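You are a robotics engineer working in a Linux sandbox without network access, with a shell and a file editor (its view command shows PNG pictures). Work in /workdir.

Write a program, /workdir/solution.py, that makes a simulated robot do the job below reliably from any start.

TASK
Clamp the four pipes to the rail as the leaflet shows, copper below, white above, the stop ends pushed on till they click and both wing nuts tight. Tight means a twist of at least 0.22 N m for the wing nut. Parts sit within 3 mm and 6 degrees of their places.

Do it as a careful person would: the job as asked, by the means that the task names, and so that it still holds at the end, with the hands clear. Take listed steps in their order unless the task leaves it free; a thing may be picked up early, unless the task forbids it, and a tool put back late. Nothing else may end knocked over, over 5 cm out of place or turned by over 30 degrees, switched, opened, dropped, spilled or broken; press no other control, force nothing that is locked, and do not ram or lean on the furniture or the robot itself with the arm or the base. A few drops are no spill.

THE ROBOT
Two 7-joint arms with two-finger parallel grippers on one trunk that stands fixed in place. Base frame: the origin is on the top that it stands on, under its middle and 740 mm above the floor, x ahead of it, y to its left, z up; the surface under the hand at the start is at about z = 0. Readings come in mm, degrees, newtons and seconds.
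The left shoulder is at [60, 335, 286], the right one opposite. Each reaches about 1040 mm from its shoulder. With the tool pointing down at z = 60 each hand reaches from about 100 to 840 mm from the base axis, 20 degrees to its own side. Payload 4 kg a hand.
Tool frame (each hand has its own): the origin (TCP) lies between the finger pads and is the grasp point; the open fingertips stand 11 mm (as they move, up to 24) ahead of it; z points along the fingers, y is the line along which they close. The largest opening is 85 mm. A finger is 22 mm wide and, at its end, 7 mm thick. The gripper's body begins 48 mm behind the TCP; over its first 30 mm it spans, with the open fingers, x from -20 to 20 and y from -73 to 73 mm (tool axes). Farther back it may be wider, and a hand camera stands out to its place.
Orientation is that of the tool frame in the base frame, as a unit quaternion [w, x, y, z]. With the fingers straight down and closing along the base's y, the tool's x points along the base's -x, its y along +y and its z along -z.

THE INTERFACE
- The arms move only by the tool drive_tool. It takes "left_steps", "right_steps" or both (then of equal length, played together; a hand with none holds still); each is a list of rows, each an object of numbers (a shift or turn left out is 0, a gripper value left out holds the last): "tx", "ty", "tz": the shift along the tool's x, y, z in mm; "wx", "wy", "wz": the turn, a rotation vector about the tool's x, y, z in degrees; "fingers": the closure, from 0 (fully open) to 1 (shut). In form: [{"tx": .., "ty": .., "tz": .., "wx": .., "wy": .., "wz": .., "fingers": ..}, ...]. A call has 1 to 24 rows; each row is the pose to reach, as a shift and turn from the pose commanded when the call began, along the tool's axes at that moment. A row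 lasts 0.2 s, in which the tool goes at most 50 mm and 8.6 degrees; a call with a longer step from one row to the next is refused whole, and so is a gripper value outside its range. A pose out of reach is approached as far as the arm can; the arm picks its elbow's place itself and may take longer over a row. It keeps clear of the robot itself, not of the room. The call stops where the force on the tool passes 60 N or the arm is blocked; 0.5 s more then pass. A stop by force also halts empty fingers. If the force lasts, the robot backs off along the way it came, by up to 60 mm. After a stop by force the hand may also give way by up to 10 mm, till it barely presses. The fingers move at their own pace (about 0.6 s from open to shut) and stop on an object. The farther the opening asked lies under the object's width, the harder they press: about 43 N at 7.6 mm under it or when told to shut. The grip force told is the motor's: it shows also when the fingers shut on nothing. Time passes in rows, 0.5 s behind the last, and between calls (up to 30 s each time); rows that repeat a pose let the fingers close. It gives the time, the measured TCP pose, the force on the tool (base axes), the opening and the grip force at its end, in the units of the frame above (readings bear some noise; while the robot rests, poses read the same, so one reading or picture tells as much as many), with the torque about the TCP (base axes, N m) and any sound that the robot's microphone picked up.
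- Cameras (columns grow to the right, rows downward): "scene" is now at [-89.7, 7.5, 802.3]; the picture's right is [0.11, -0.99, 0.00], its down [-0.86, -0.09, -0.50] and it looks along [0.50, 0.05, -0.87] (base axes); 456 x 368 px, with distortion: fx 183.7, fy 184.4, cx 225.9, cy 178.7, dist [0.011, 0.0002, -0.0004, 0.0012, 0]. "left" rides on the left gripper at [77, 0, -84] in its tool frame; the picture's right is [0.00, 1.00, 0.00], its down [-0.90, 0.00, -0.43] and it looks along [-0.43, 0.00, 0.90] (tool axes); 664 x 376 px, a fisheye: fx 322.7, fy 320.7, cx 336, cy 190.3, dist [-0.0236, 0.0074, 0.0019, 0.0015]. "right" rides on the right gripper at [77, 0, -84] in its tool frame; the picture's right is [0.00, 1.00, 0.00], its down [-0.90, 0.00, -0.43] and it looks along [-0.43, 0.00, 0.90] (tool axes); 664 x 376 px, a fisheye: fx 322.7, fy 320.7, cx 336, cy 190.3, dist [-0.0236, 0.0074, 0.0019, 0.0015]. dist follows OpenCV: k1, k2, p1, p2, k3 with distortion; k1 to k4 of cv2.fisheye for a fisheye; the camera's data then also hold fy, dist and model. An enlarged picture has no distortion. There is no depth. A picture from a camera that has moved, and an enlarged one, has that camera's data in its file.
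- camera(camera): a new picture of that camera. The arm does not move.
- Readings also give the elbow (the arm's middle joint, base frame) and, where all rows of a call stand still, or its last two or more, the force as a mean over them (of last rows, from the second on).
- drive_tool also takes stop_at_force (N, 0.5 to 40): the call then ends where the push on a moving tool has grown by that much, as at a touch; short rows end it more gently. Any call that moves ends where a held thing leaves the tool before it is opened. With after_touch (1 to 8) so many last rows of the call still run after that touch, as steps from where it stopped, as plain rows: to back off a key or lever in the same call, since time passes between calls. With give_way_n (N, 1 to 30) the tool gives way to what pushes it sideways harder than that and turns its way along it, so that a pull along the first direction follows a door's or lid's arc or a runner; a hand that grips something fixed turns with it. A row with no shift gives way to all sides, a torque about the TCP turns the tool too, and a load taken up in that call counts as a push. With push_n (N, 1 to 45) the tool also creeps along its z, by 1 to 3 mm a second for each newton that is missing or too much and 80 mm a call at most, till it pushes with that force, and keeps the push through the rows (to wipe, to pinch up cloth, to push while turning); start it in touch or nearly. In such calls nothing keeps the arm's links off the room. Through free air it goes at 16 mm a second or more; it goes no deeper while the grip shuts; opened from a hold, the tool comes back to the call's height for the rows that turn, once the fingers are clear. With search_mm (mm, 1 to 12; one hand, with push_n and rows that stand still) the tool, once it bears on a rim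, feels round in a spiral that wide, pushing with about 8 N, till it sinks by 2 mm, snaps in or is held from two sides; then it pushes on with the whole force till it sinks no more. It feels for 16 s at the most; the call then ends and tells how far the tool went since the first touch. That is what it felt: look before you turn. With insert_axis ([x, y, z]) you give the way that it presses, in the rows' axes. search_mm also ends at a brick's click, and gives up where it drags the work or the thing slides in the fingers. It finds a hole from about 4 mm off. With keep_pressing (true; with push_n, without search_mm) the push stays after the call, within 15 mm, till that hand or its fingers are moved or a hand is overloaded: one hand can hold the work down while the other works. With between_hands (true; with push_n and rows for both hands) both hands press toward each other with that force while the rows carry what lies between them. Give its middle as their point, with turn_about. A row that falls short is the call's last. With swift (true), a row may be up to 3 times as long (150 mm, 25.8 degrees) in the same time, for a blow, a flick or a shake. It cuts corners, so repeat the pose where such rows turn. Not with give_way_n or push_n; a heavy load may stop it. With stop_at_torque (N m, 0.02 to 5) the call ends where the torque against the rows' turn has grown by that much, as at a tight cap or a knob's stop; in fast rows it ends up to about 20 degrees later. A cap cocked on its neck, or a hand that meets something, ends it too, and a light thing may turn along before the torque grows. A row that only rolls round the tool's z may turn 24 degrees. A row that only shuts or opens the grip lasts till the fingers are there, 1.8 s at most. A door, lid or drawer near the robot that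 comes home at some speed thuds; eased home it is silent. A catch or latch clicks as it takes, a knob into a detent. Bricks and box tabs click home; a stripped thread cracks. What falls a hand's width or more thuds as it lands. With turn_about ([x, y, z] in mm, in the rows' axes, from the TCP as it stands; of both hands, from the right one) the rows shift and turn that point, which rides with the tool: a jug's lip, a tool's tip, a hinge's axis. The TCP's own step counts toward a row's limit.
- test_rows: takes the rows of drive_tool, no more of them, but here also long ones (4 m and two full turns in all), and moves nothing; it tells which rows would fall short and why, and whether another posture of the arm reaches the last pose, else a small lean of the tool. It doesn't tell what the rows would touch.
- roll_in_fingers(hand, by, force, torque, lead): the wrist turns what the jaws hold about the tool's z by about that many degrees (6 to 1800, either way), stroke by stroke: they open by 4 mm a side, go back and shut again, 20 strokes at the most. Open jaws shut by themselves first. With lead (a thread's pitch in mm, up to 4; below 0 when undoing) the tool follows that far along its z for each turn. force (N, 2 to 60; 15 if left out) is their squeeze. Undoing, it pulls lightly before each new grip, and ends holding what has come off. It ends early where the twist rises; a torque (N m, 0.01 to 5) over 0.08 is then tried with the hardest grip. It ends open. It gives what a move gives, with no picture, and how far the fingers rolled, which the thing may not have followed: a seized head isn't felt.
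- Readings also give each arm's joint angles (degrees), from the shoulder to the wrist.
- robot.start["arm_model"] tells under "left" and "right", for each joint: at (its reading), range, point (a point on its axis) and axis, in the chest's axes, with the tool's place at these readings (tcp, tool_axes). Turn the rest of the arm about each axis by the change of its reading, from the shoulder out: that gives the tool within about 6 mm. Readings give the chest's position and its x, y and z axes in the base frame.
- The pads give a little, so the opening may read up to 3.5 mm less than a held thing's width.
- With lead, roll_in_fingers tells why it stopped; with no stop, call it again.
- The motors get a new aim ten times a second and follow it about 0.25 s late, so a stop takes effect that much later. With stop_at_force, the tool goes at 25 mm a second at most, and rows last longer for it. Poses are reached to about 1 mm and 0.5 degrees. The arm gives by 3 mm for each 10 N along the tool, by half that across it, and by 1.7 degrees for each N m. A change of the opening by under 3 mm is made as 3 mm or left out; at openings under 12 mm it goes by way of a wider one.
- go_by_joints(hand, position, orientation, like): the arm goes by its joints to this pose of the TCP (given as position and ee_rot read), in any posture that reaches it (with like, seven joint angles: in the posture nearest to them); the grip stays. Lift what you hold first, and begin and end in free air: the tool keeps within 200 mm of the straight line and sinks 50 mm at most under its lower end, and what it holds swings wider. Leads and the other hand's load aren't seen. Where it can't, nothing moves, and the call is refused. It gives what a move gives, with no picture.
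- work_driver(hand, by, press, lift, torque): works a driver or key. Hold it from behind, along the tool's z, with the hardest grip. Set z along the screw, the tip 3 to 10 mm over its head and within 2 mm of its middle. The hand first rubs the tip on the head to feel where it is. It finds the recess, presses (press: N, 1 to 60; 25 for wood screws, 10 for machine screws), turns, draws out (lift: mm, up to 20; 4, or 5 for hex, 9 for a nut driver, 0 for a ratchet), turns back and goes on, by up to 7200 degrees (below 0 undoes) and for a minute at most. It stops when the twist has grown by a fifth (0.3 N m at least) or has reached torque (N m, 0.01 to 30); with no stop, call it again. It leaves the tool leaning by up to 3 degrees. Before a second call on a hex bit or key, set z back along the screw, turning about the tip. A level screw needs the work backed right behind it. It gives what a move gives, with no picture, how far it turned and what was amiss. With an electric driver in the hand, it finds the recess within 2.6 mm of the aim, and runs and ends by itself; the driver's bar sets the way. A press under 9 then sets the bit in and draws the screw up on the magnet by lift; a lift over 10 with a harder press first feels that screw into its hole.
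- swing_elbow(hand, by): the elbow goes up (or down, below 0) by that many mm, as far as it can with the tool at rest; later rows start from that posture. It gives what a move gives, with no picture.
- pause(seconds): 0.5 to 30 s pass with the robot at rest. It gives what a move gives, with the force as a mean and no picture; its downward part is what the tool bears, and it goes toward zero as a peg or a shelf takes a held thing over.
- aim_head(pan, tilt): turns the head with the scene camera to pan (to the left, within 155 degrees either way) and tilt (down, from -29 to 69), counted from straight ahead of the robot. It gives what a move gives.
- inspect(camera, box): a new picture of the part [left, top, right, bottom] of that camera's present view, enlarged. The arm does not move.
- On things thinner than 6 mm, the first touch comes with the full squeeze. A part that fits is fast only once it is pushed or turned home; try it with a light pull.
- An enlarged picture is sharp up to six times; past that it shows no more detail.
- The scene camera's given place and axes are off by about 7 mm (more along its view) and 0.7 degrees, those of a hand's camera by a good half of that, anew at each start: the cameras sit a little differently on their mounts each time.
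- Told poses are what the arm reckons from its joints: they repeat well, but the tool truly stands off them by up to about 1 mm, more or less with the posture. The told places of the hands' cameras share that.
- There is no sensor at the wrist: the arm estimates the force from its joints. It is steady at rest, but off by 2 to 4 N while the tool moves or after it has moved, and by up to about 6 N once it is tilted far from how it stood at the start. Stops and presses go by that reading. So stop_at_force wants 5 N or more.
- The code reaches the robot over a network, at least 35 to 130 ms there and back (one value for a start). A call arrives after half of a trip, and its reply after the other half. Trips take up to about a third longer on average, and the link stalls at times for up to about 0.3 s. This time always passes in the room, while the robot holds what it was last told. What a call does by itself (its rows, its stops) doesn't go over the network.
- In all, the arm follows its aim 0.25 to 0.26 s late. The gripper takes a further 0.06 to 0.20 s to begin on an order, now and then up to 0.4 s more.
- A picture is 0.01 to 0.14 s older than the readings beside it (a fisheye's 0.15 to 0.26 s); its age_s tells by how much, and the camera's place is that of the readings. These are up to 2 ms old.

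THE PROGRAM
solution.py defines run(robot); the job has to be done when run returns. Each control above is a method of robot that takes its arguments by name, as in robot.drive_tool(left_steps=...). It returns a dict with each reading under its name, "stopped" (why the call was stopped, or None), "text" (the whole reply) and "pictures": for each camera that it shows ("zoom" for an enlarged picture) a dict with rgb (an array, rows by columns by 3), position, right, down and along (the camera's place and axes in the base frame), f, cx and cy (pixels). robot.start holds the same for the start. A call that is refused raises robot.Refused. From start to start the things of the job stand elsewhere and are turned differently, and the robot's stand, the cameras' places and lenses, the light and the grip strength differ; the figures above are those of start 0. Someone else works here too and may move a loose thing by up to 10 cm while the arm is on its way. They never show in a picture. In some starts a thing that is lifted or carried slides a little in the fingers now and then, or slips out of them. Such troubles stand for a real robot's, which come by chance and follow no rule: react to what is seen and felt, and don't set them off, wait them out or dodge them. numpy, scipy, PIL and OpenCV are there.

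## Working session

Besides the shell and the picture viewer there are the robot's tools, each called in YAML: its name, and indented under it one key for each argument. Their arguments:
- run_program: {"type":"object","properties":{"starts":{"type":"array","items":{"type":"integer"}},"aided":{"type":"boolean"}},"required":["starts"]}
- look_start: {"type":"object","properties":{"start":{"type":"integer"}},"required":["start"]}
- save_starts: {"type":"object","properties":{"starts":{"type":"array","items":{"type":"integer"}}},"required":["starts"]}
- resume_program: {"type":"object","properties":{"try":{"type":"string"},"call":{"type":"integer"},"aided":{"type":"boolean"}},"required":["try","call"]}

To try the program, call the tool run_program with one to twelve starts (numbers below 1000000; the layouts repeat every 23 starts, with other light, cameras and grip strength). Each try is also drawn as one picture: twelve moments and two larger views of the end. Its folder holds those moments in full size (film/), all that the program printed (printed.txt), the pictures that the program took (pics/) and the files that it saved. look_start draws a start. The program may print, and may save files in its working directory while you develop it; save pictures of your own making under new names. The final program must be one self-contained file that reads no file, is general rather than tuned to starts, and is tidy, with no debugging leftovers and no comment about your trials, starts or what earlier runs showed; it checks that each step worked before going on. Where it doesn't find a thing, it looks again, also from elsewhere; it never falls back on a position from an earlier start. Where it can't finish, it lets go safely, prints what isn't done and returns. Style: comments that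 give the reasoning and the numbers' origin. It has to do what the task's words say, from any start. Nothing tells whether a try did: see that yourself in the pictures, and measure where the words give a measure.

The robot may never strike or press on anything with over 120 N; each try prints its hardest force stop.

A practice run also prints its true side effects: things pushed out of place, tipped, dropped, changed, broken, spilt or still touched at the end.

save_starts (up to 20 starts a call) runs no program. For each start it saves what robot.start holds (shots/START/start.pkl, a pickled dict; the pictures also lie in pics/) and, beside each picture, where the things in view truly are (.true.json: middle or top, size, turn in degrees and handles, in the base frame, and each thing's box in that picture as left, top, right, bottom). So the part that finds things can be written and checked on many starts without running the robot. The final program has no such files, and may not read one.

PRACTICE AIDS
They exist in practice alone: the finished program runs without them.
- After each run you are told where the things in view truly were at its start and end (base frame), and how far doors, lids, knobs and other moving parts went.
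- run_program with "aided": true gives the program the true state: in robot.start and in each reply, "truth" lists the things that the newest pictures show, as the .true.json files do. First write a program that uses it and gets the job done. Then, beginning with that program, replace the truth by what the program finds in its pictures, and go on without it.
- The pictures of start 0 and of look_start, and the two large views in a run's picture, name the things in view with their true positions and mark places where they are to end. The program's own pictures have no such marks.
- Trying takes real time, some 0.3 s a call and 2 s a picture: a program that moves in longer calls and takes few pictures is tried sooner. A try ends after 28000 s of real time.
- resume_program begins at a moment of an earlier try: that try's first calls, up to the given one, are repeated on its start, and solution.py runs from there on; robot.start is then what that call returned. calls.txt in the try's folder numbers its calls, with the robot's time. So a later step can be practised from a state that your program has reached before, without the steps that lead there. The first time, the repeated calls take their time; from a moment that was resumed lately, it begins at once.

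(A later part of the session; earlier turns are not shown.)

```bash
cd /workdir && ls && wc -l src/*.py
```

```text
__pycache__
build.sh
c0.npy
cal0R.pkl
dev.py
e1.py
ev.py
explib.py
joined.py
mk.sh
mont.py
o.png
pics
rs.py
runs
shots
solution.py
src
start0
t.py
t1.py
t2.py
t3.py
t4.py
truthlib.py
x_dbg.py
x_log.py
x_survey.py
  104 src/a_head.py
  268 src/b_models.py
  169 src/c_vision.py
  166 src/d_maps.py
  231 src/e_arms.py
  106 src/f_table.py
  149 src/g_plans.py
  157 src/h_job.py
  336 src/i_steps.py
 1686 total
```

```bash
cd /workdir && cat src/a_head.py src/b_models.py
```

```text
"""Clamp four pipes to the rail, in the ten steps of the leaflet.

Each hand camera is first calibrated on the rail. Loose parts are found by colour and
outline, and measured by fitting the edges of their models to enlarged pictures. A part
that lies the wrong way up is turned in quarter turns on the table before it is fitted.
Every step is checked by touch, sound or sight, and tried again if it went wrong.

Units are mm, degrees and newtons. A pose is a 4 x 4 matrix in the base frame.
"""
import contextlib
import copy
import functools
import itertools
from collections import namedtuple

import cv2
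import numpy as np
from scipy.optimize import least_squares
from scipy.spatial.transform import Rotation


class Setback(Exception):
    """A step went wrong in a way that another try may mend."""


class OutOfReach(Setback):
    """An arm has no way to a pose; it hasn't moved."""


# ---------------------------------------------------------------------------- geometry

X, Y, Z = np.eye(3)


def pose(position=(0, 0, 0), turn=(0, 0, 0)):
    """A pose from a position and either a rotation vector or a rotation matrix."""
    result = np.eye(4)
    result[:3, 3] = position
    result[:3, :3] = turn if np.ndim(turn) == 2 else Rotation.from_rotvec(turn, degrees=True).as_matrix()
    return result


def shift(x=0.0, y=0.0, z=0.0):
    return pose((x, y, z))


def spin(axis, angle):
    return pose(turn=axis * float(angle))


def inverse(frame):
    return pose(-frame[:3, :3].T @ frame[:3, 3], frame[:3, :3].T)


def apply(frame, points):
    return np.asarray(points, float) @ frame[:3, :3].T + frame[:3, 3]


def twist(frame):
    """The six numbers of a pose: its shift and its rotation vector."""
    return np.r_[frame[:3, 3], Rotation.from_matrix(frame[:3, :3]).as_rotvec(degrees=True)]


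def untwist(numbers):
    return pose(numbers[:3], numbers[3:])


def blend(start, end, share):
    """The pose that lies the given share of the way from one pose to another."""
    return start @ untwist(share * twist(inverse(start) @ end))


def level(frame):
    """The pose with the same origin and heading whose z points straight up."""
    return pose(frame[:3, 3], Z * (heading(frame[:3, 0]) if abs(frame[2, 0]) < 0.7 else heading(frame[:3, 1])))


def gap(first, second):
    """The distance and the angle between two poses."""
    numbers = twist(inverse(first) @ second)
    return np.linalg.norm(numbers[:3]), np.linalg.norm(numbers[3:])


def heading(vector):
    return np.degrees(np.arctan2(vector[1], vector[0]))


def wrap(angle, period=360):
    return (angle + period / 2) % period - period / 2


def unit(vectors):
    return vectors / np.maximum(np.linalg.norm(vectors, axis=-1, keepdims=True), 1e-9)


def grid(*axes):
    """Every combination of the values given for each axis, one a row."""
    return np.stack(np.meshgrid(*axes, indexing="ij"), -1).reshape(-1, len(axes)).astype(float)


def span(limit, step):
    return np.arange(-limit, limit + step / 2, step)


# ------------------------------------------------------------------------------ models

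def line_samples(start, end, spacing):
    """Points and tangents along an edge; its very ends belong to two edges and are left out."""
    count = max(1, round(np.linalg.norm(end - start) / spacing))
    shares = (np.arange(count)[:, None] + 0.5) / count
    return np.c_[start + shares * (end - start), np.tile(unit(end - start), (count, 1))]


def circle_samples(radius, height, spacing):
    angles = np.linspace(0, 2 * np.pi, max(12, round(2 * np.pi * radius / spacing)), endpoint=False)
    cos, sin = np.cos(angles), np.sin(angles)
    return np.c_[radius * cos, radius * sin, 0 * cos + height, -sin, cos, 0 * cos]


def moved_samples(frame, samples):
    return np.c_[apply(frame, samples[:, :3]), samples[:, 3:] @ frame[:3, :3].T]


class Solid:
    """A body that lies between the corners `low` and `high` of its own frame."""

    def __init__(self, low, high, frame):
        self.low, self.high, self.frame = np.array(low, float), np.array(high, float), frame

    def overshoot(self, points):
        return np.maximum(self.low - points, points - self.high)

    def distance(self, points):
        """How far the points lie outside the bounds; negative inside."""
        overshoot = self.overshoot(points)
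        return np.linalg.norm(np.maximum(overshoot, 0), axis=1) + np.minimum(overshoot.max(1), 0)

    def skin(self, spacing):
        points = grid(*[np.linspace(a, b, int((b - a) / spacing) + 2) for a, b in zip(self.low, self.high)])
        return points[((points == self.low) | (points == self.high)).any(1)]


class Prism(Solid):
    """An outline in the xy plane of a frame, drawn out along z."""

    def __init__(self, outline, bottom, top, frame=np.eye(4)):
        self.outline = np.array(outline, float)
        super().__init__([*self.outline.min(0), bottom], [*self.outline.max(0), top], frame)

    def loops(self):
        return [np.c_[self.outline, np.full(len(self.outline), z)] for z in (self.low[2], self.high[2])]

    def contains(self, points):
        """Even-odd rule: a ray along x from an inner point crosses the outline an odd number of times."""
        x, y = points[..., 0], points[..., 1]
        inside = np.zeros(x.shape, bool)
        for (x0, y0), (x1, y1) in zip(self.outline, np.roll(self.outline, 1, 0)):
            if y0 != y1:
                inside ^= ((y0 > y) != (y1 > y)) & (x < x0 + (y - y0) * (x1 - x0) / (y1 - y0))
        return inside

    def edges(self, eye, spacing):
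        return self.creases(spacing)

    @functools.lru_cache(None)
    def creases(self, spacing):
        bottom, top = self.loops()
        sides = unit(np.roll(self.outline, -1, 0) - self.outline)
        sharp = (sides * np.roll(sides, 1, 0)).sum(1) < np.cos(np.radians(30))
        lines = [pair for loop in (bottom, top) for pair in zip(loop, np.roll(loop, -1, 0))]
        lines += zip(bottom[sharp], top[sharp])
        return np.vstack([line_samples(start, end, spacing) for start, end in lines])


class Lathe(Solid):
    """A round body about the z axis of a frame, from pairs of height and radius."""

    def __init__(self, profile, frame=np.eye(4)):
        self.profile = np.array(profile, float)
        self.radius = self.profile[:, 1].max()
        super().__init__([-self.radius, -self.radius, profile[0][0]], [self.radius, self.radius, profile[-1][0]], frame)

    def overshoot(self, points):
        return np.c_[np.hypot(points[:, 0], points[:, 1]) - self.radius, super().overshoot(points)[:, 2]]

    def skin(self, spacing):
        points = super().skin(spacing)
        points[:, :2] /= np.maximum(np.hypot(points[:, :1], points[:, 1:2]) / self.radius, 1)
        return points

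    def loops(self):
        return [circle_samples(radius, height, radius / 3)[:, :3] for height, radius in self.profile]

    def contains(self, points):
        return np.hypot(points[..., 0], points[..., 1]) < np.interp(points[..., 2], *self.profile.T) - 0.2

    def edges(self, eye, spacing):
        """The circles of the profile, and the lines where the view grazes its straight stretches."""
        found = [circle_samples(radius, height, spacing) for height, radius in self.profile]
        distance = np.hypot(eye[0], eye[1])
        for (z0, r0), (z1, r1) in zip(self.profile, self.profile[1:]):
            if r0 == r1 and distance > r0:
                for side in (-1, 1):
                    angle = np.arctan2(eye[1], eye[0]) + side * np.arccos(r0 / distance)
                    foot = r0 * np.array([np.cos(angle), np.sin(angle), 0])
                    found.append(line_samples(foot + z0 * Z, foot + z1 * Z, spacing))
        return np.vstack(found)


def rectangle(x0, x1, y0, y1):
    return [(x0, y0), (x1, y0), (x1, y1), (x0, y1)]


def block(x0, x1, y0, y1, z0, z1, frame=np.eye(4)):
    return Prism(rectangle(x0, x1, y0, y1), z0, z1, frame)


def post(radius, bottom, top, frame=np.eye(4)):
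    return Lathe([(bottom, radius), (top, radius)], frame)


class Model:
    """Solids, and marks on them (holes, printed lines) as points with tangents."""

    def __init__(self, solids, marks=(), spacing=2.0):
        self.solids, self.marks, self.spacing = solids, list(marks), spacing
        self.corners = [apply(solid.frame, np.vstack(solid.loops())) for solid in solids]
        self.points = np.vstack(self.corners)
        self.radius = np.linalg.norm(self.points, axis=1).max()

    def skins(self):
        """Points on each solid's surface, closer together on small solids, which get into tight places."""
        return [apply(solid.frame, solid.skin(max(5, np.median(solid.high - solid.low) / 7))) for solid in self.solids]

    def core(self):
        """Some 80 points spread through the solids."""
        points = np.random.default_rng(0).uniform(self.points.min(0), self.points.max(0), (4000, 3))
        inside = np.zeros(len(points), bool)
        for solid in self.solids:
            local = apply(inverse(solid.frame), points)
            inside |= (solid.distance(local) < 0) & solid.contains(local)
        return points[inside][:80]

    def edges(self, eye):
        return np.vstack(self.marks + [
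            moved_samples(solid.frame, solid.edges(apply(inverse(solid.frame), eye), self.spacing))
            for solid in self.solids])

    def hides(self, points, eye):
        """Which points the solids hide from the eye: each ray is probed where it crosses a solid's bounds."""
        hidden = np.zeros(len(points), bool)
        for solid in self.solids:
            back = inverse(solid.frame)
            origins = apply(back, points)
            rays = apply(back, eye) - origins
            rays[np.abs(rays) < 1e-9] = 1e-9
            # The bounds are drawn in a little, so that a solid doesn't hide its own edges.
            bounds = np.stack([solid.low + 0.15 - origins, solid.high - 0.15 - origins]) / rays
            enter = np.maximum(bounds.min(0).max(1), 0.6 / np.linalg.norm(rays, axis=1))
            leave = np.minimum(bounds.max(0).min(1), 1)
            hit = np.flatnonzero((enter < leave) & ~hidden)
            if len(hit):
                shares = enter[hit, None] + (leave - enter)[hit, None] * np.linspace(0.02, 0.98, 16)
                hidden[hit] = solid.contains(origins[hit, None] + shares[..., None] * rays[hit, None]).any(1)
        return hidden


class Body(namedtuple("Body", "model pose")):
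    """A model in its place."""

    @property
    def points(self):
        return apply(self.pose, np.vstack(self.model.skins))


AMPLE = 30.0    # a clearance beyond this is not told apart from it


def clearance(points, bodies):
    """The least distance from the points to the bodies."""
    least = AMPLE
    for model, place in bodies:
        near = points[np.linalg.norm(points - place[:3, 3], axis=1) < model.radius + AMPLE]
        if len(near):
            least = min(least, *[solid.distance(apply(inverse(place @ solid.frame), near)).min()
                                 for solid in model.solids])
    return least


# ------------------------------------------------------------------------------- parts

# Sizes were measured in calibrated close-ups. A part's frame lies in its middle, with x along its
# length and z up. The rail's frame has x along its arrow and lies on the table under the plate's
# middle; the leaflet's view from above centres the pipes on it.
STUD_X, STUD_TOP, CHANNEL_Z = 85.0, 118.0, 22.0
PIPE_Y, PIPE_RADIUS, PIPE_END = 25.0, 11.0, 140.0
UPRIGHT = spin(X, 90)       # for an outline that is drawn in x and z
ALONG_X = spin(Y, 90)       # for a round body about x
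LABEL = np.array([(x, y, 6.0) for x, y in rectangle(5, 55, -67, -37)])
WING = np.array([(8, -10), (12, -9), (21, 0.3), (21, 9), (15, 11), (8.5, 0)])


def grooved_side(height):
    """One long side of a clamp's outline, with a half-round groove for each pipe."""
    angles = np.radians(np.linspace(0, 180, 9))
    grooves = [(x + PIPE_RADIUS * np.cos(a), height - PIPE_RADIUS * np.sin(a))
               for x in (PIPE_Y, -PIPE_Y) for a in angles]
    return np.array([(47, height)] + grooves + [(-47, height)])


def plate_model(outline):
    """A clamp or a cover: 30 mm wide, with a hole for the stud."""
    prism = Prism(outline, -15, 15, UPRIGHT)
    return Model([prism], [circle_samples(4.6, z, 1.2) for z in (prism.low[1], prism.high[1])])


def rail_model():
    lip = np.array([(19, 6), (19, 26.3), (17.3, 26.3), (15.8, CHANNEL_Z)])
    solids = [block(-125, 125, -70, 70, 0, 6)]
    for x in (-STUD_X, STUD_X):
        solids.append(Prism(np.r_[lip, lip[::-1] * (-1, 1)], -60, 60, shift(x) @ UPRIGHT))
        solids.append(Lathe([(CHANNEL_Z, 4), (STUD_TOP - 1, 4), (STUD_TOP, 3.1)], shift(x)))
    return Model(solids, [line_samples(a, b, 1.5) for a, b in zip(LABEL, np.roll(LABEL, 1, 0))], 3.0)


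class Kind:
    """What is known of one sort of thing.

    rests: the ways in which it can lie, as pairs of a turn and the height of what it lies on.
    twins: the turns that leave it looking the same.
    widths: its width along each of its axes on which the fingers may close.
    dip: how far below its middle the fingertips reach when it is gripped to be fitted.
    offsets: where along it it may be gripped for that.
    yellow: the corners of a yellow patch, which tells its ends apart.
    """

    def __init__(self, name, colour, model, rests, twins=(), widths=None, dip=0, offsets=(0,),
                 yellow=None, is_round=False):
        self.name, self.model, self.twins = name, model, [np.eye(4), *twins]
        self.colours = (colour,) if yellow is None else (colour, "yellow")
        self.rests = [shift(z=floor - apply(turn, model.points)[:, 2].min()) @ turn for turn, floor in rests]
        self.widths, self.dip, self.offsets, self.yellow, self.is_round = widths, dip, offsets, yellow, is_round


FLAT, ON_SIDE, ON_END = np.eye(4), spin(X, 90), spin(Y, 90)
OVER, ABOUT = spin(X, 180), spin(Z, 180)
RACK_TOP = 14.0     # the wooden rack under the pipes and the batten under the covers
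PIPE_MODEL = Model([post(13.5, -PIPE_END, -110, ALONG_X), post(PIPE_RADIUS, -110, PIPE_END, ALONG_X)], spacing=2.5)

RAIL = Kind("rail", "grey", rail_model(), [(FLAT, 0)], yellow=LABEL)
GREEN = Kind("green clamp half", "green", plate_model(np.r_[grooved_side(10), [(-47, -10), (47, -10)]]),
             [(FLAT, 0), (OVER, 0), (ON_SIDE, 0), (ON_END, 0)], [ABOUT], {1: 30, 2: 20}, 3, (0, -33, 33))
BLACK = Kind("black clamp", "dark", plate_model(np.r_[grooved_side(22), -grooved_side(22)]),
             [(FLAT, 0), (ON_SIDE, 0), (ON_END, 0)], [ABOUT, OVER, ABOUT @ OVER], {1: 30, 2: 44}, 0,
             (0, -33, 33))
COVER = Kind("cover", "light", plate_model(rectangle(-45, 45, -2, 2)),
             [(FLAT, RACK_TOP), (FLAT, 0)], [ABOUT, OVER, ABOUT @ OVER], {1: 30}, 1.5)
COPPER, WHITE = (
    Kind(name, colour, PIPE_MODEL, [(FLAT, RACK_TOP - 2.5), (spin(Y, 0.57), 0)], [], {1: 22}, 11, (0, 15, -15, 30, -30),
         yellow=PIPE_MODEL.corners[0], is_round=True)
    for name, colour in (("copper pipe", "copper"), ("white pipe", "light")))
STOP_END = Kind("stop end", "grey", Model([Lathe([(-14, 15), (11, 15), (14, 12)], ALONG_X)],
                                          [moved_samples(ALONG_X, circle_samples(11.5, -14, 1.5))], 1.5),
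                [(spin(Y, -90), 0), (FLAT, 0), (ON_END, 0)], [OVER], {1: 30}, 11, is_round=True)
NUT = Kind("wing nut", "grey",
           Model([post(9, -11, 0)] + [Prism(WING * (side, 1), -2.5, 2.5, UPRIGHT) for side in (-1, 1)],
                 [circle_samples(4, z, 1.2) for z in (-11, 0)], 1.2),
           [(ON_SIDE, 0), (FLAT, 0), (OVER, 0)], [ABOUT], {0: 42, 1: 18}, 8)
```

```bash
cd /workdir && cat src/c_vision.py src/d_maps.py
```

```text
# ------------------------------------------------------------------------------ vision

class Picture:
    """A picture with its camera's pose (x right, y down, z along the view) and lens."""

    def __init__(self, data, correction=np.eye(4)):
        self.rgb = data["rgb"]
        axes = np.c_[data["right"], data["down"], data["along"]]
        self.told = pose(data["position"], Rotation.from_matrix(axes).as_matrix())
        self.frame = self.told @ correction
        self.focal = np.array([data["f"], data.get("fy", data["f"])])
        self.centre = np.array([data["cx"], data["cy"]]) - 0.5     # told from the corner, not the middle, of a pixel
        self.fisheye = data["dist"] if data.get("model") == "fisheye" else None
        self.tones = {}

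    def corrected(self, correction):
        picture = copy.copy(self)
        picture.frame = self.told @ correction
        return picture

    @property
    def eye(self):
        return self.frame[:3, 3]

    def project(self, points, frame=None):
        local = apply(inverse(self.frame if frame is None else frame), points)
        if self.fisheye is None:
            return local[..., :2] / np.maximum(local[..., 2:], 1) * self.focal + self.centre
        radius = np.maximum(np.linalg.norm(local[..., :2], axis=-1, keepdims=True), 1e-9)
        angle = np.arctan2(radius, local[..., 2:])
        bent = angle * (1 + sum(k * angle ** (2 * i + 2) for i, k in enumerate(self.fisheye)))
        return local[..., :2] / radius * bent * self.focal + self.centre

    def shows(self, pixels, margin=3):
        return ((pixels > margin) & (pixels < np.array(self.rgb.shape[1::-1]) - 1 - margin)).all(-1)

    def pixels_per_mm(self, point):
        return self.focal[0] / np.linalg.norm(point - self.eye)

    def tone_image(self, blur):
        """Log brightness and two log colour ratios. Logs make edges in the dark count, and the
        ratios weigh double because shadows and highlights hardly change them."""
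        if blur not in self.tones:
            red, green, blue = np.log(self.rgb.astype(np.float32) + 20).transpose(2, 0, 1)
            tones = np.dstack([(red + green + blue) / 3, 2 * (red - green), 2 * (green - blue)])
            self.tones[blur] = cv2.GaussianBlur(tones, (0, 0), blur)
        return self.tones[blur]


def sample(image, pixels):
    pixels = pixels.astype(np.float32)
    return cv2.remap(image, pixels[..., 0], pixels[..., 1], cv2.INTER_LINEAR, borderMode=cv2.BORDER_REPLICATE)


def visible_edges(picture, model, frame, screens):
    """The model's edge points that the picture should show, with the edges' normals in it.
    Screens are pairs of a model and its pose that may stand in front."""
    samples = model.edges(apply(inverse(frame), picture.eye))
    points = apply(frame, samples[:, :3])
    pixels = picture.project(points)
    along = picture.project(apply(frame, samples[:, :3] + 0.1 * samples[:, 3:])) - pixels
    # An edge that points at the camera has no direction in the picture.
    keep = picture.shows(pixels) & (np.linalg.norm(along, axis=1) > 0.03 * picture.pixels_per_mm(frame[:3, 3]))
    for other, place in [(model, frame)] + list(screens):
        back = inverse(place)
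        keep[keep] = ~other.hides(apply(back, points[keep]), apply(back, picture.eye))
    return samples[keep, :3], unit(along[keep] @ [[0, 1], [-1, 0]])


EDGE_CONTRAST = 0.06    # tone step per pixel of a clear edge; the wood's grain stays under a third of it


def edge_offsets(picture, image, pixels, normals, reach):
    """For each point, the distance along its normal to the most likely edge, and that edge's clearness."""
    steps = np.arange(-np.ceil(reach) - 2, np.ceil(reach) + 3)
    lines = pixels[:, None] + steps[:, None] * normals[:, None]
    sideways = normals[:, None] @ [[0, -1], [1, 0]]
    profiles = sum(sample(image, lines + k * sideways) for k in (-1.5, 0, 1.5)) / 3
    slope = np.linalg.norm(profiles[:, 2:] - profiles[:, :-2], axis=2) / 2
    before, here, after = slope[:, :-2], slope[:, 1:-1], slope[:, 2:]
    merit = np.sqrt(here) * ((here >= before) & (here > after)) * np.exp(-(steps[2:-2] / reach) ** 2)
    best = (np.arange(len(pixels)), merit.argmax(1))
    fraction = (before - after)[best] / np.minimum(2 * (before + after - 2 * here)[best], -1e-9)
    clearness = np.clip(1.5 * here[best] / EDGE_CONTRAST - 0.5, 0, 1) * (merit[best] > 0)
    return steps[2:-2][best[1]] + np.clip(fraction, -0.5, 0.5), clearness * picture.shows(pixels)


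FIXED = 0.001           # the slack of what may not change


class Fit:
    """A model's pose, fitted to the edges in a picture.

    The pose may differ from the guess by a shift and turn in the axes of `about`; `slack` gives
    the spread expected of each of these six numbers. If `trials` lists such differences, the fit
    begins at the best of them. `support` is the share of the visible edges that were found;
    `merit` also counts how many they are, so as to choose among ways in which a thing may lie.
    """

    def __init__(self, picture, model, guess, about, slack, screens=(), trials=None):
        self.picture, self.about, self.local = picture, about, inverse(about) @ guess
        self.change, self.pose, self.support, self.merit = np.zeros(6), guess, 0.0, -np.inf
        self.points, self.normals = visible_edges(picture, model, guess, screens)
        self.scale = picture.pixels_per_mm(guess[:3, 3])
        if trials is not None and len(self.points) >= 12:
            self.change = self.best_trial(trials, np.array(slack, float))
        image = picture.tone_image(0.8)
        for reach in (2.5, 1.5, 0.8):
            self.points, self.normals = visible_edges(picture, model, self.placed(self.change), screens)
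            if len(self.points) < 12:
                return
            for _ in range(3):
                self.improve(image, max(reach * self.scale, 2.0), np.array(slack, float))
        self.pose = self.placed(self.change)
        pixels = self.pixels(self.change)
        tolerance = max(0.5 * self.scale, 1.2)
        offsets, clearness = edge_offsets(picture, image, pixels, self.normals, 1.5 * tolerance)
        self.found = pixels + offsets[:, None] * self.normals
        self.weights = clearness * (np.abs(offsets) < tolerance)
        self.support, self.merit = self.weights.mean(), (self.weights - 0.6).sum()

    def placed(self, change):
        return self.about @ untwist(change) @ self.local

    def pixels(self, change):
        return self.picture.project(apply(self.placed(change), self.points))

    def best_trial(self, trials, slack):
        """The trial whose edges lie on the most contrast, seen blurred by about the trials' spacing."""
        blur = max(round(0.7 * self.scale), 1)
        image = self.picture.tone_image(blur)
        stride = max(1, len(self.points) // 200)
        points, normals = apply(self.local, self.points[::stride]), self.normals[::stride]
        turns = Rotation.from_rotvec(trials[:, 3:], degrees=True).as_matrix()
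        pixels = self.picture.project(apply(self.about, points @ turns.transpose(0, 2, 1) + trials[:, None, :3]))
        steps = sample(image, pixels + blur * normals) - sample(image, pixels - blur * normals)
        contrast = np.tanh(np.linalg.norm(steps, axis=2) / (5 * EDGE_CONTRAST)) * self.picture.shows(pixels)
        return trials[np.argmax(contrast.mean(1) - 0.003 * ((trials / slack) ** 2).sum(1))]

    def improve(self, image, reach, slack):
        """One robust Gauss-Newton step toward the edges found within reach."""
        pixels = self.pixels(self.change)
        offsets, clearness = edge_offsets(self.picture, image, pixels, self.normals, reach)
        slopes = np.stack([((self.pixels(self.change + 0.01 * row) - pixels) * self.normals).sum(1) / 0.01
                           for row in np.eye(6)], 1)
        weights = clearness / (1 + (offsets / (0.35 * reach)) ** 2) / (0.5 * self.scale) ** 2
        normal = slopes.T @ (weights[:, None] * slopes) + np.diag(slack ** -2)
        self.change = self.change + np.linalg.solve(normal, slopes.T @ (weights * offsets) - self.change / slack ** 2)


def calibrate(fits, rail):
    """A hand camera's offset from its told pose, and the rail's pose as this arm reckons it,
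    from free fits of the rail in pictures taken from several sides."""
    def unpack(numbers):
        return untwist(numbers[:6]), pose(rail[:3, 3] * (1, 1, 0) + numbers[6:9], Z * (heading(rail[:3, 0]) + numbers[9]))

    def misfit(numbers):
        correction, place = unpack(numbers)
        # The spreads are those given for the camera's mount and for the arm's reckoning.
        parts = [numbers[:3] / 4, numbers[3:6] / 0.5, numbers[8:9] / 0.3, numbers[10:] / 0.25]
        for fit, error in zip(fits, numbers[10:].reshape(-1, 3)):
            camera = shift(*error) @ fit.picture.told @ correction
            pixels = fit.picture.project(apply(place, fit.points), camera)
            parts.append(((pixels - fit.found) * fit.normals).sum(1) * fit.weights / 1.5)
        return np.concatenate(parts)

    return unpack(least_squares(misfit, np.zeros(10 + 3 * len(fits))).x)


# ------------------------------------------------------------- finding things on the table

CELL = 1.5                                  # mm; about a pixel of a survey picture
MAP_CORNER = np.array([-300.0, -700.0])     # the map covers all that the hands can reach
GROUND = grid(np.arange(-700, 700, CELL), np.arange(-300, 1000, CELL), [0])[:, [1, 0, 2]].reshape(934, -1, 3)


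def to_cells(points):
    return (np.asarray(points)[..., :2] - MAP_CORNER) / CELL


def disc(radius):
    return cv2.getStructuringElement(cv2.MORPH_ELLIPSE, (2 * round(radius / CELL) + 1,) * 2)


def largest_outline(mask):
    outlines = cv2.findContours(mask.astype(np.uint8), cv2.RETR_EXTERNAL, cv2.CHAIN_APPROX_SIMPLE)[0]
    return cv2.convexHull(max(outlines, key=cv2.contourArea)) if outlines else None


def halo(points, margin, count=48):
    """Points spread evenly along a loop that runs round the given ones at a margin."""
    angles = np.linspace(0, 2 * np.pi, 25)
    ways = np.c_[np.cos(angles), np.sin(angles)]
    loop = points[(points @ ways.T).argmax(0)] + margin * ways
    lengths = np.r_[0, np.cumsum(np.linalg.norm(np.diff(loop, axis=0), axis=1))]
    stations = np.linspace(0, lengths[-1], count, endpoint=False)
    return np.c_[np.interp(stations, lengths, loop[:, 0]), np.interp(stations, lengths, loop[:, 1])]


class View:
    """A wide picture, laid flat on the table's plane and sorted into colours."""

    def __init__(self, picture, screens):
        self.picture, self.eye = picture, picture.eye
        pixels = picture.project(GROUND)
        # The fisheye's rim is dark, and flatter than 53 degrees things hide each other.
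        self.open = (picture.shows(pixels) & (np.linalg.norm(pixels - picture.centre, axis=2) < 330)
                     & (np.linalg.norm(GROUND[..., :2] - self.eye[:2], axis=2) < 1.3 * self.eye[2])).astype(np.uint8)
        for body in screens:
            self.cover(body)
        logs = np.log(cv2.GaussianBlur(picture.rgb.astype(np.float32), (0, 0), 0.6) + 8)
        tones = np.dstack([logs.mean(2), -np.diff(logs, axis=2)])
        # The wood's own colour takes out the cast of the light and the camera. Against it, grey lies
        # at -0.19 in log red over green and at -0.38 in log green over blue.
        woody = cv2.inRange(tones, (4.2, 0.1, 0.25), (6, 0.45, 0.8)) > 0
        wood = np.median(tones[woody], axis=0) if woody.any() else np.float32([4.9, 0.21, 0.39])
        light, red, warm = sample(tones - wood, pixels).transpose(2, 0, 1)
        green = (red < -0.25) & (red - warm / 2 < -0.18)
        grey = (0.19 * red + 0.38 * warm < -0.09) & ~green
        self.colours = {
            "wood": (np.abs(red) < 0.12) & (warm > -0.15) & (warm < 0.25) & (light > -0.9),
            "green": green, "grey": grey & (light > -1.3), "dark": (grey | (light < -1.6)) & ~green & (light < -0.2),
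            "light": grey & (light > -0.45), "copper": red > 0.25, "yellow": (warm > 0.3) & (np.abs(red) < 0.25)}

    def flat(self, points):
        """The cells in front of which the camera sees these points."""
        heights = self.eye[2] - points[:, 2:]
        return to_cells(self.eye[:2] + (points[:, :2] - self.eye[:2]) * self.eye[2] / heights)

    def cover(self, body, margin=4):
        """Leave out what a known body hides."""
        for skin in body.model.skins:
            points = apply(body.pose, skin)
            points = points[points[:, 2] < self.eye[2] - 25]
            if len(points):
                outline = cv2.convexHull(self.flat(points).round().astype(np.int32))
                cv2.fillConvexPoly(self.open, outline, 0)
                cv2.polylines(self.open, [outline], True, 0, round(2 * margin / CELL))

    def share(self, *colours):
        return (np.any([self.colours[colour] for colour in colours], axis=0) & (self.open > 0)).astype(np.float32)

    def filled(self, body, share):
        """The mean of a share over a body's outline."""
        return sample(share, self.flat(apply(body.pose, body.model.core))[None]).mean()

    def seeds(self, colour, region):
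        """The middles of the colour's blobs: where it is denser than round about."""
        share = self.share(colour) * region
        density = cv2.GaussianBlur(share, (0, 0), 9 / CELL) - 0.5 * cv2.blur(share, (round(90 / CELL),) * 2)
        peaks = density == cv2.dilate(density, np.ones((round(32 / CELL),) * 2, np.uint8))
        return np.argwhere((density > 0.2) & peaks)[:, ::-1] * CELL + MAP_CORNER

    def match(self, kind, rest, seed, share, yellow):
        """The pose near a seed in which a thing's outline is best filled with its colour, and free of
        it outside; and the difference of the two shares, as a score. A rough search leads a fine one."""
        marked = kind.yellow is not None
        anchor = kind.yellow.mean(0) if marked else np.zeros(3)
        rest = shift(*-apply(rest, anchor)[:2]) @ rest
        spot = seed + (self.eye[:2] - seed) * apply(rest, anchor)[2] / self.eye[2]
        reach = 10 if marked else 0.6 * kind.model.radius
        step = min(30, np.degrees(12 / np.linalg.norm(apply(rest, kind.model.points)[:, :2], axis=1).max()))
        yaws = np.arange(0, 360 if marked else 180, step)
        for shifts in (grid(*[span(reach, reach / 4)] * 2), grid(*[span(reach / 4, reach / 12)] * 2)):
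            def mean(image, cells):
                return sample(image, cells + shifts[:, None] / CELL).mean(1)

            scores = []
            for yaw in yaws:
                place = pose([*spot, 0], Z * yaw) @ rest
                scores.append(mean(share, self.flat(apply(place, kind.model.core)))
                              - mean(share, halo(self.flat(apply(place, kind.model.points)), 4 / CELL)))
                if marked:
                    scores[-1] *= np.minimum(2 * mean(yellow, self.flat(apply(place, (kind.yellow + anchor) / 2))), 1)
            best = np.unravel_index(np.argmax(scores), np.shape(scores))
            spot, yaw = spot + shifts[best[1]], yaws[best[0]]
            yaws = yaw + span(step / 2, step / 4)
        return np.max(scores), pose([*spot, 0], Z * yaw) @ rest

    def find(self, kinds, region, least=0.42):
        """The things of these kinds in the region, best first; each hides its place from the later ones."""
        matches, found = [], []
        for kind in kinds:
            shares = self.share(*kind.colours), self.share("yellow")
            for seed in self.seeds(kind.colours[-1], region):
                rests = [self.match(kind, kind.rests[0], seed, *shares)]
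                if least / 2 < rests[0][0]:
                    rests += [self.match(kind, rest, seed, *shares) for rest in kind.rests[1:]]
                best = max(score for score, _ in rests)
                if best > least:
                    matches.append((best, kind, [place for score, place in rests if score > 0.75 * best]))
        for score, kind, guesses in sorted(matches, key=lambda match: -match[0]):
            if self.filled(Body(kind.model, guesses[0]), self.share(*kind.colours)) > 0.5:
                # From afar, heights are hard to tell, so the likeliest one stands if it fits at all.
                fit = best_fit(self.picture, kind, [guess for guess in guesses if abs(guess - guesses[0])[2, 3] < 0.5])
                if fit.support < 0.55:
                    fit = best_fit(self.picture, kind, guesses)
                found.append(Part(kind, fit.pose, score * fit.support, guesses))
                self.cover(found[-1].body)
        return found


class Part:
    """A thing on the table; `trust` says from 0 to 1 how well it has been recognised, and
    `guesses` are other ways in which it may lie."""

    def __init__(self, kind, place, trust=1.0, guesses=()):
        self.kind, self.pose, self.trust, self.guesses = kind, place, trust, list(guesses)

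    @property
    def body(self):
        return Body(self.kind.model, self.pose)

    @property
    def core(self):
        return apply(self.pose, self.kind.model.core)

    def overlaps(self, other):
        """Whether, seen from above, a third of either part lies on the other."""
        near = np.linalg.norm((self.core[:, None] - other.core)[..., :2], axis=2) < 6
        return max(near.any(0).mean(), near.any(1).mean()) > 1 / 3


def best_fit(picture, kind, guesses, screens=(), reach=4):
    """The best fit of a thing that rests on something level. An outline hardly tells its ends apart,
    nor a small thing's sides, so the guesses are also tried turned round."""
    turn = np.degrees(reach / kind.model.radius)
    trials = grid(span(reach, 1.3), span(reach, 1.3), [0], [0], [0], span(turn, turn / 2))
    yaws = range(0, 360, 90) if kind.model.radius < 30 else (0,) if kind.yellow is not None else (0, 180)
    fits = [Fit(picture, kind.model, pose(guess[:3, 3], spin(Z, yaw)[:3, :3] @ guess[:3, :3]), shift(*guess[:3, 3]),
                [reach, reach, FIXED, FIXED, FIXED, 2 * turn], screens, trials) for guess in guesses for yaw in yaws]
    # The first guess is the likeliest, and another has to beat it clearly.
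    return max(fits, key=lambda fit: fit.merit + (0.06 * len(fit.points) if fit in fits[:len(yaws)] else 0))
```

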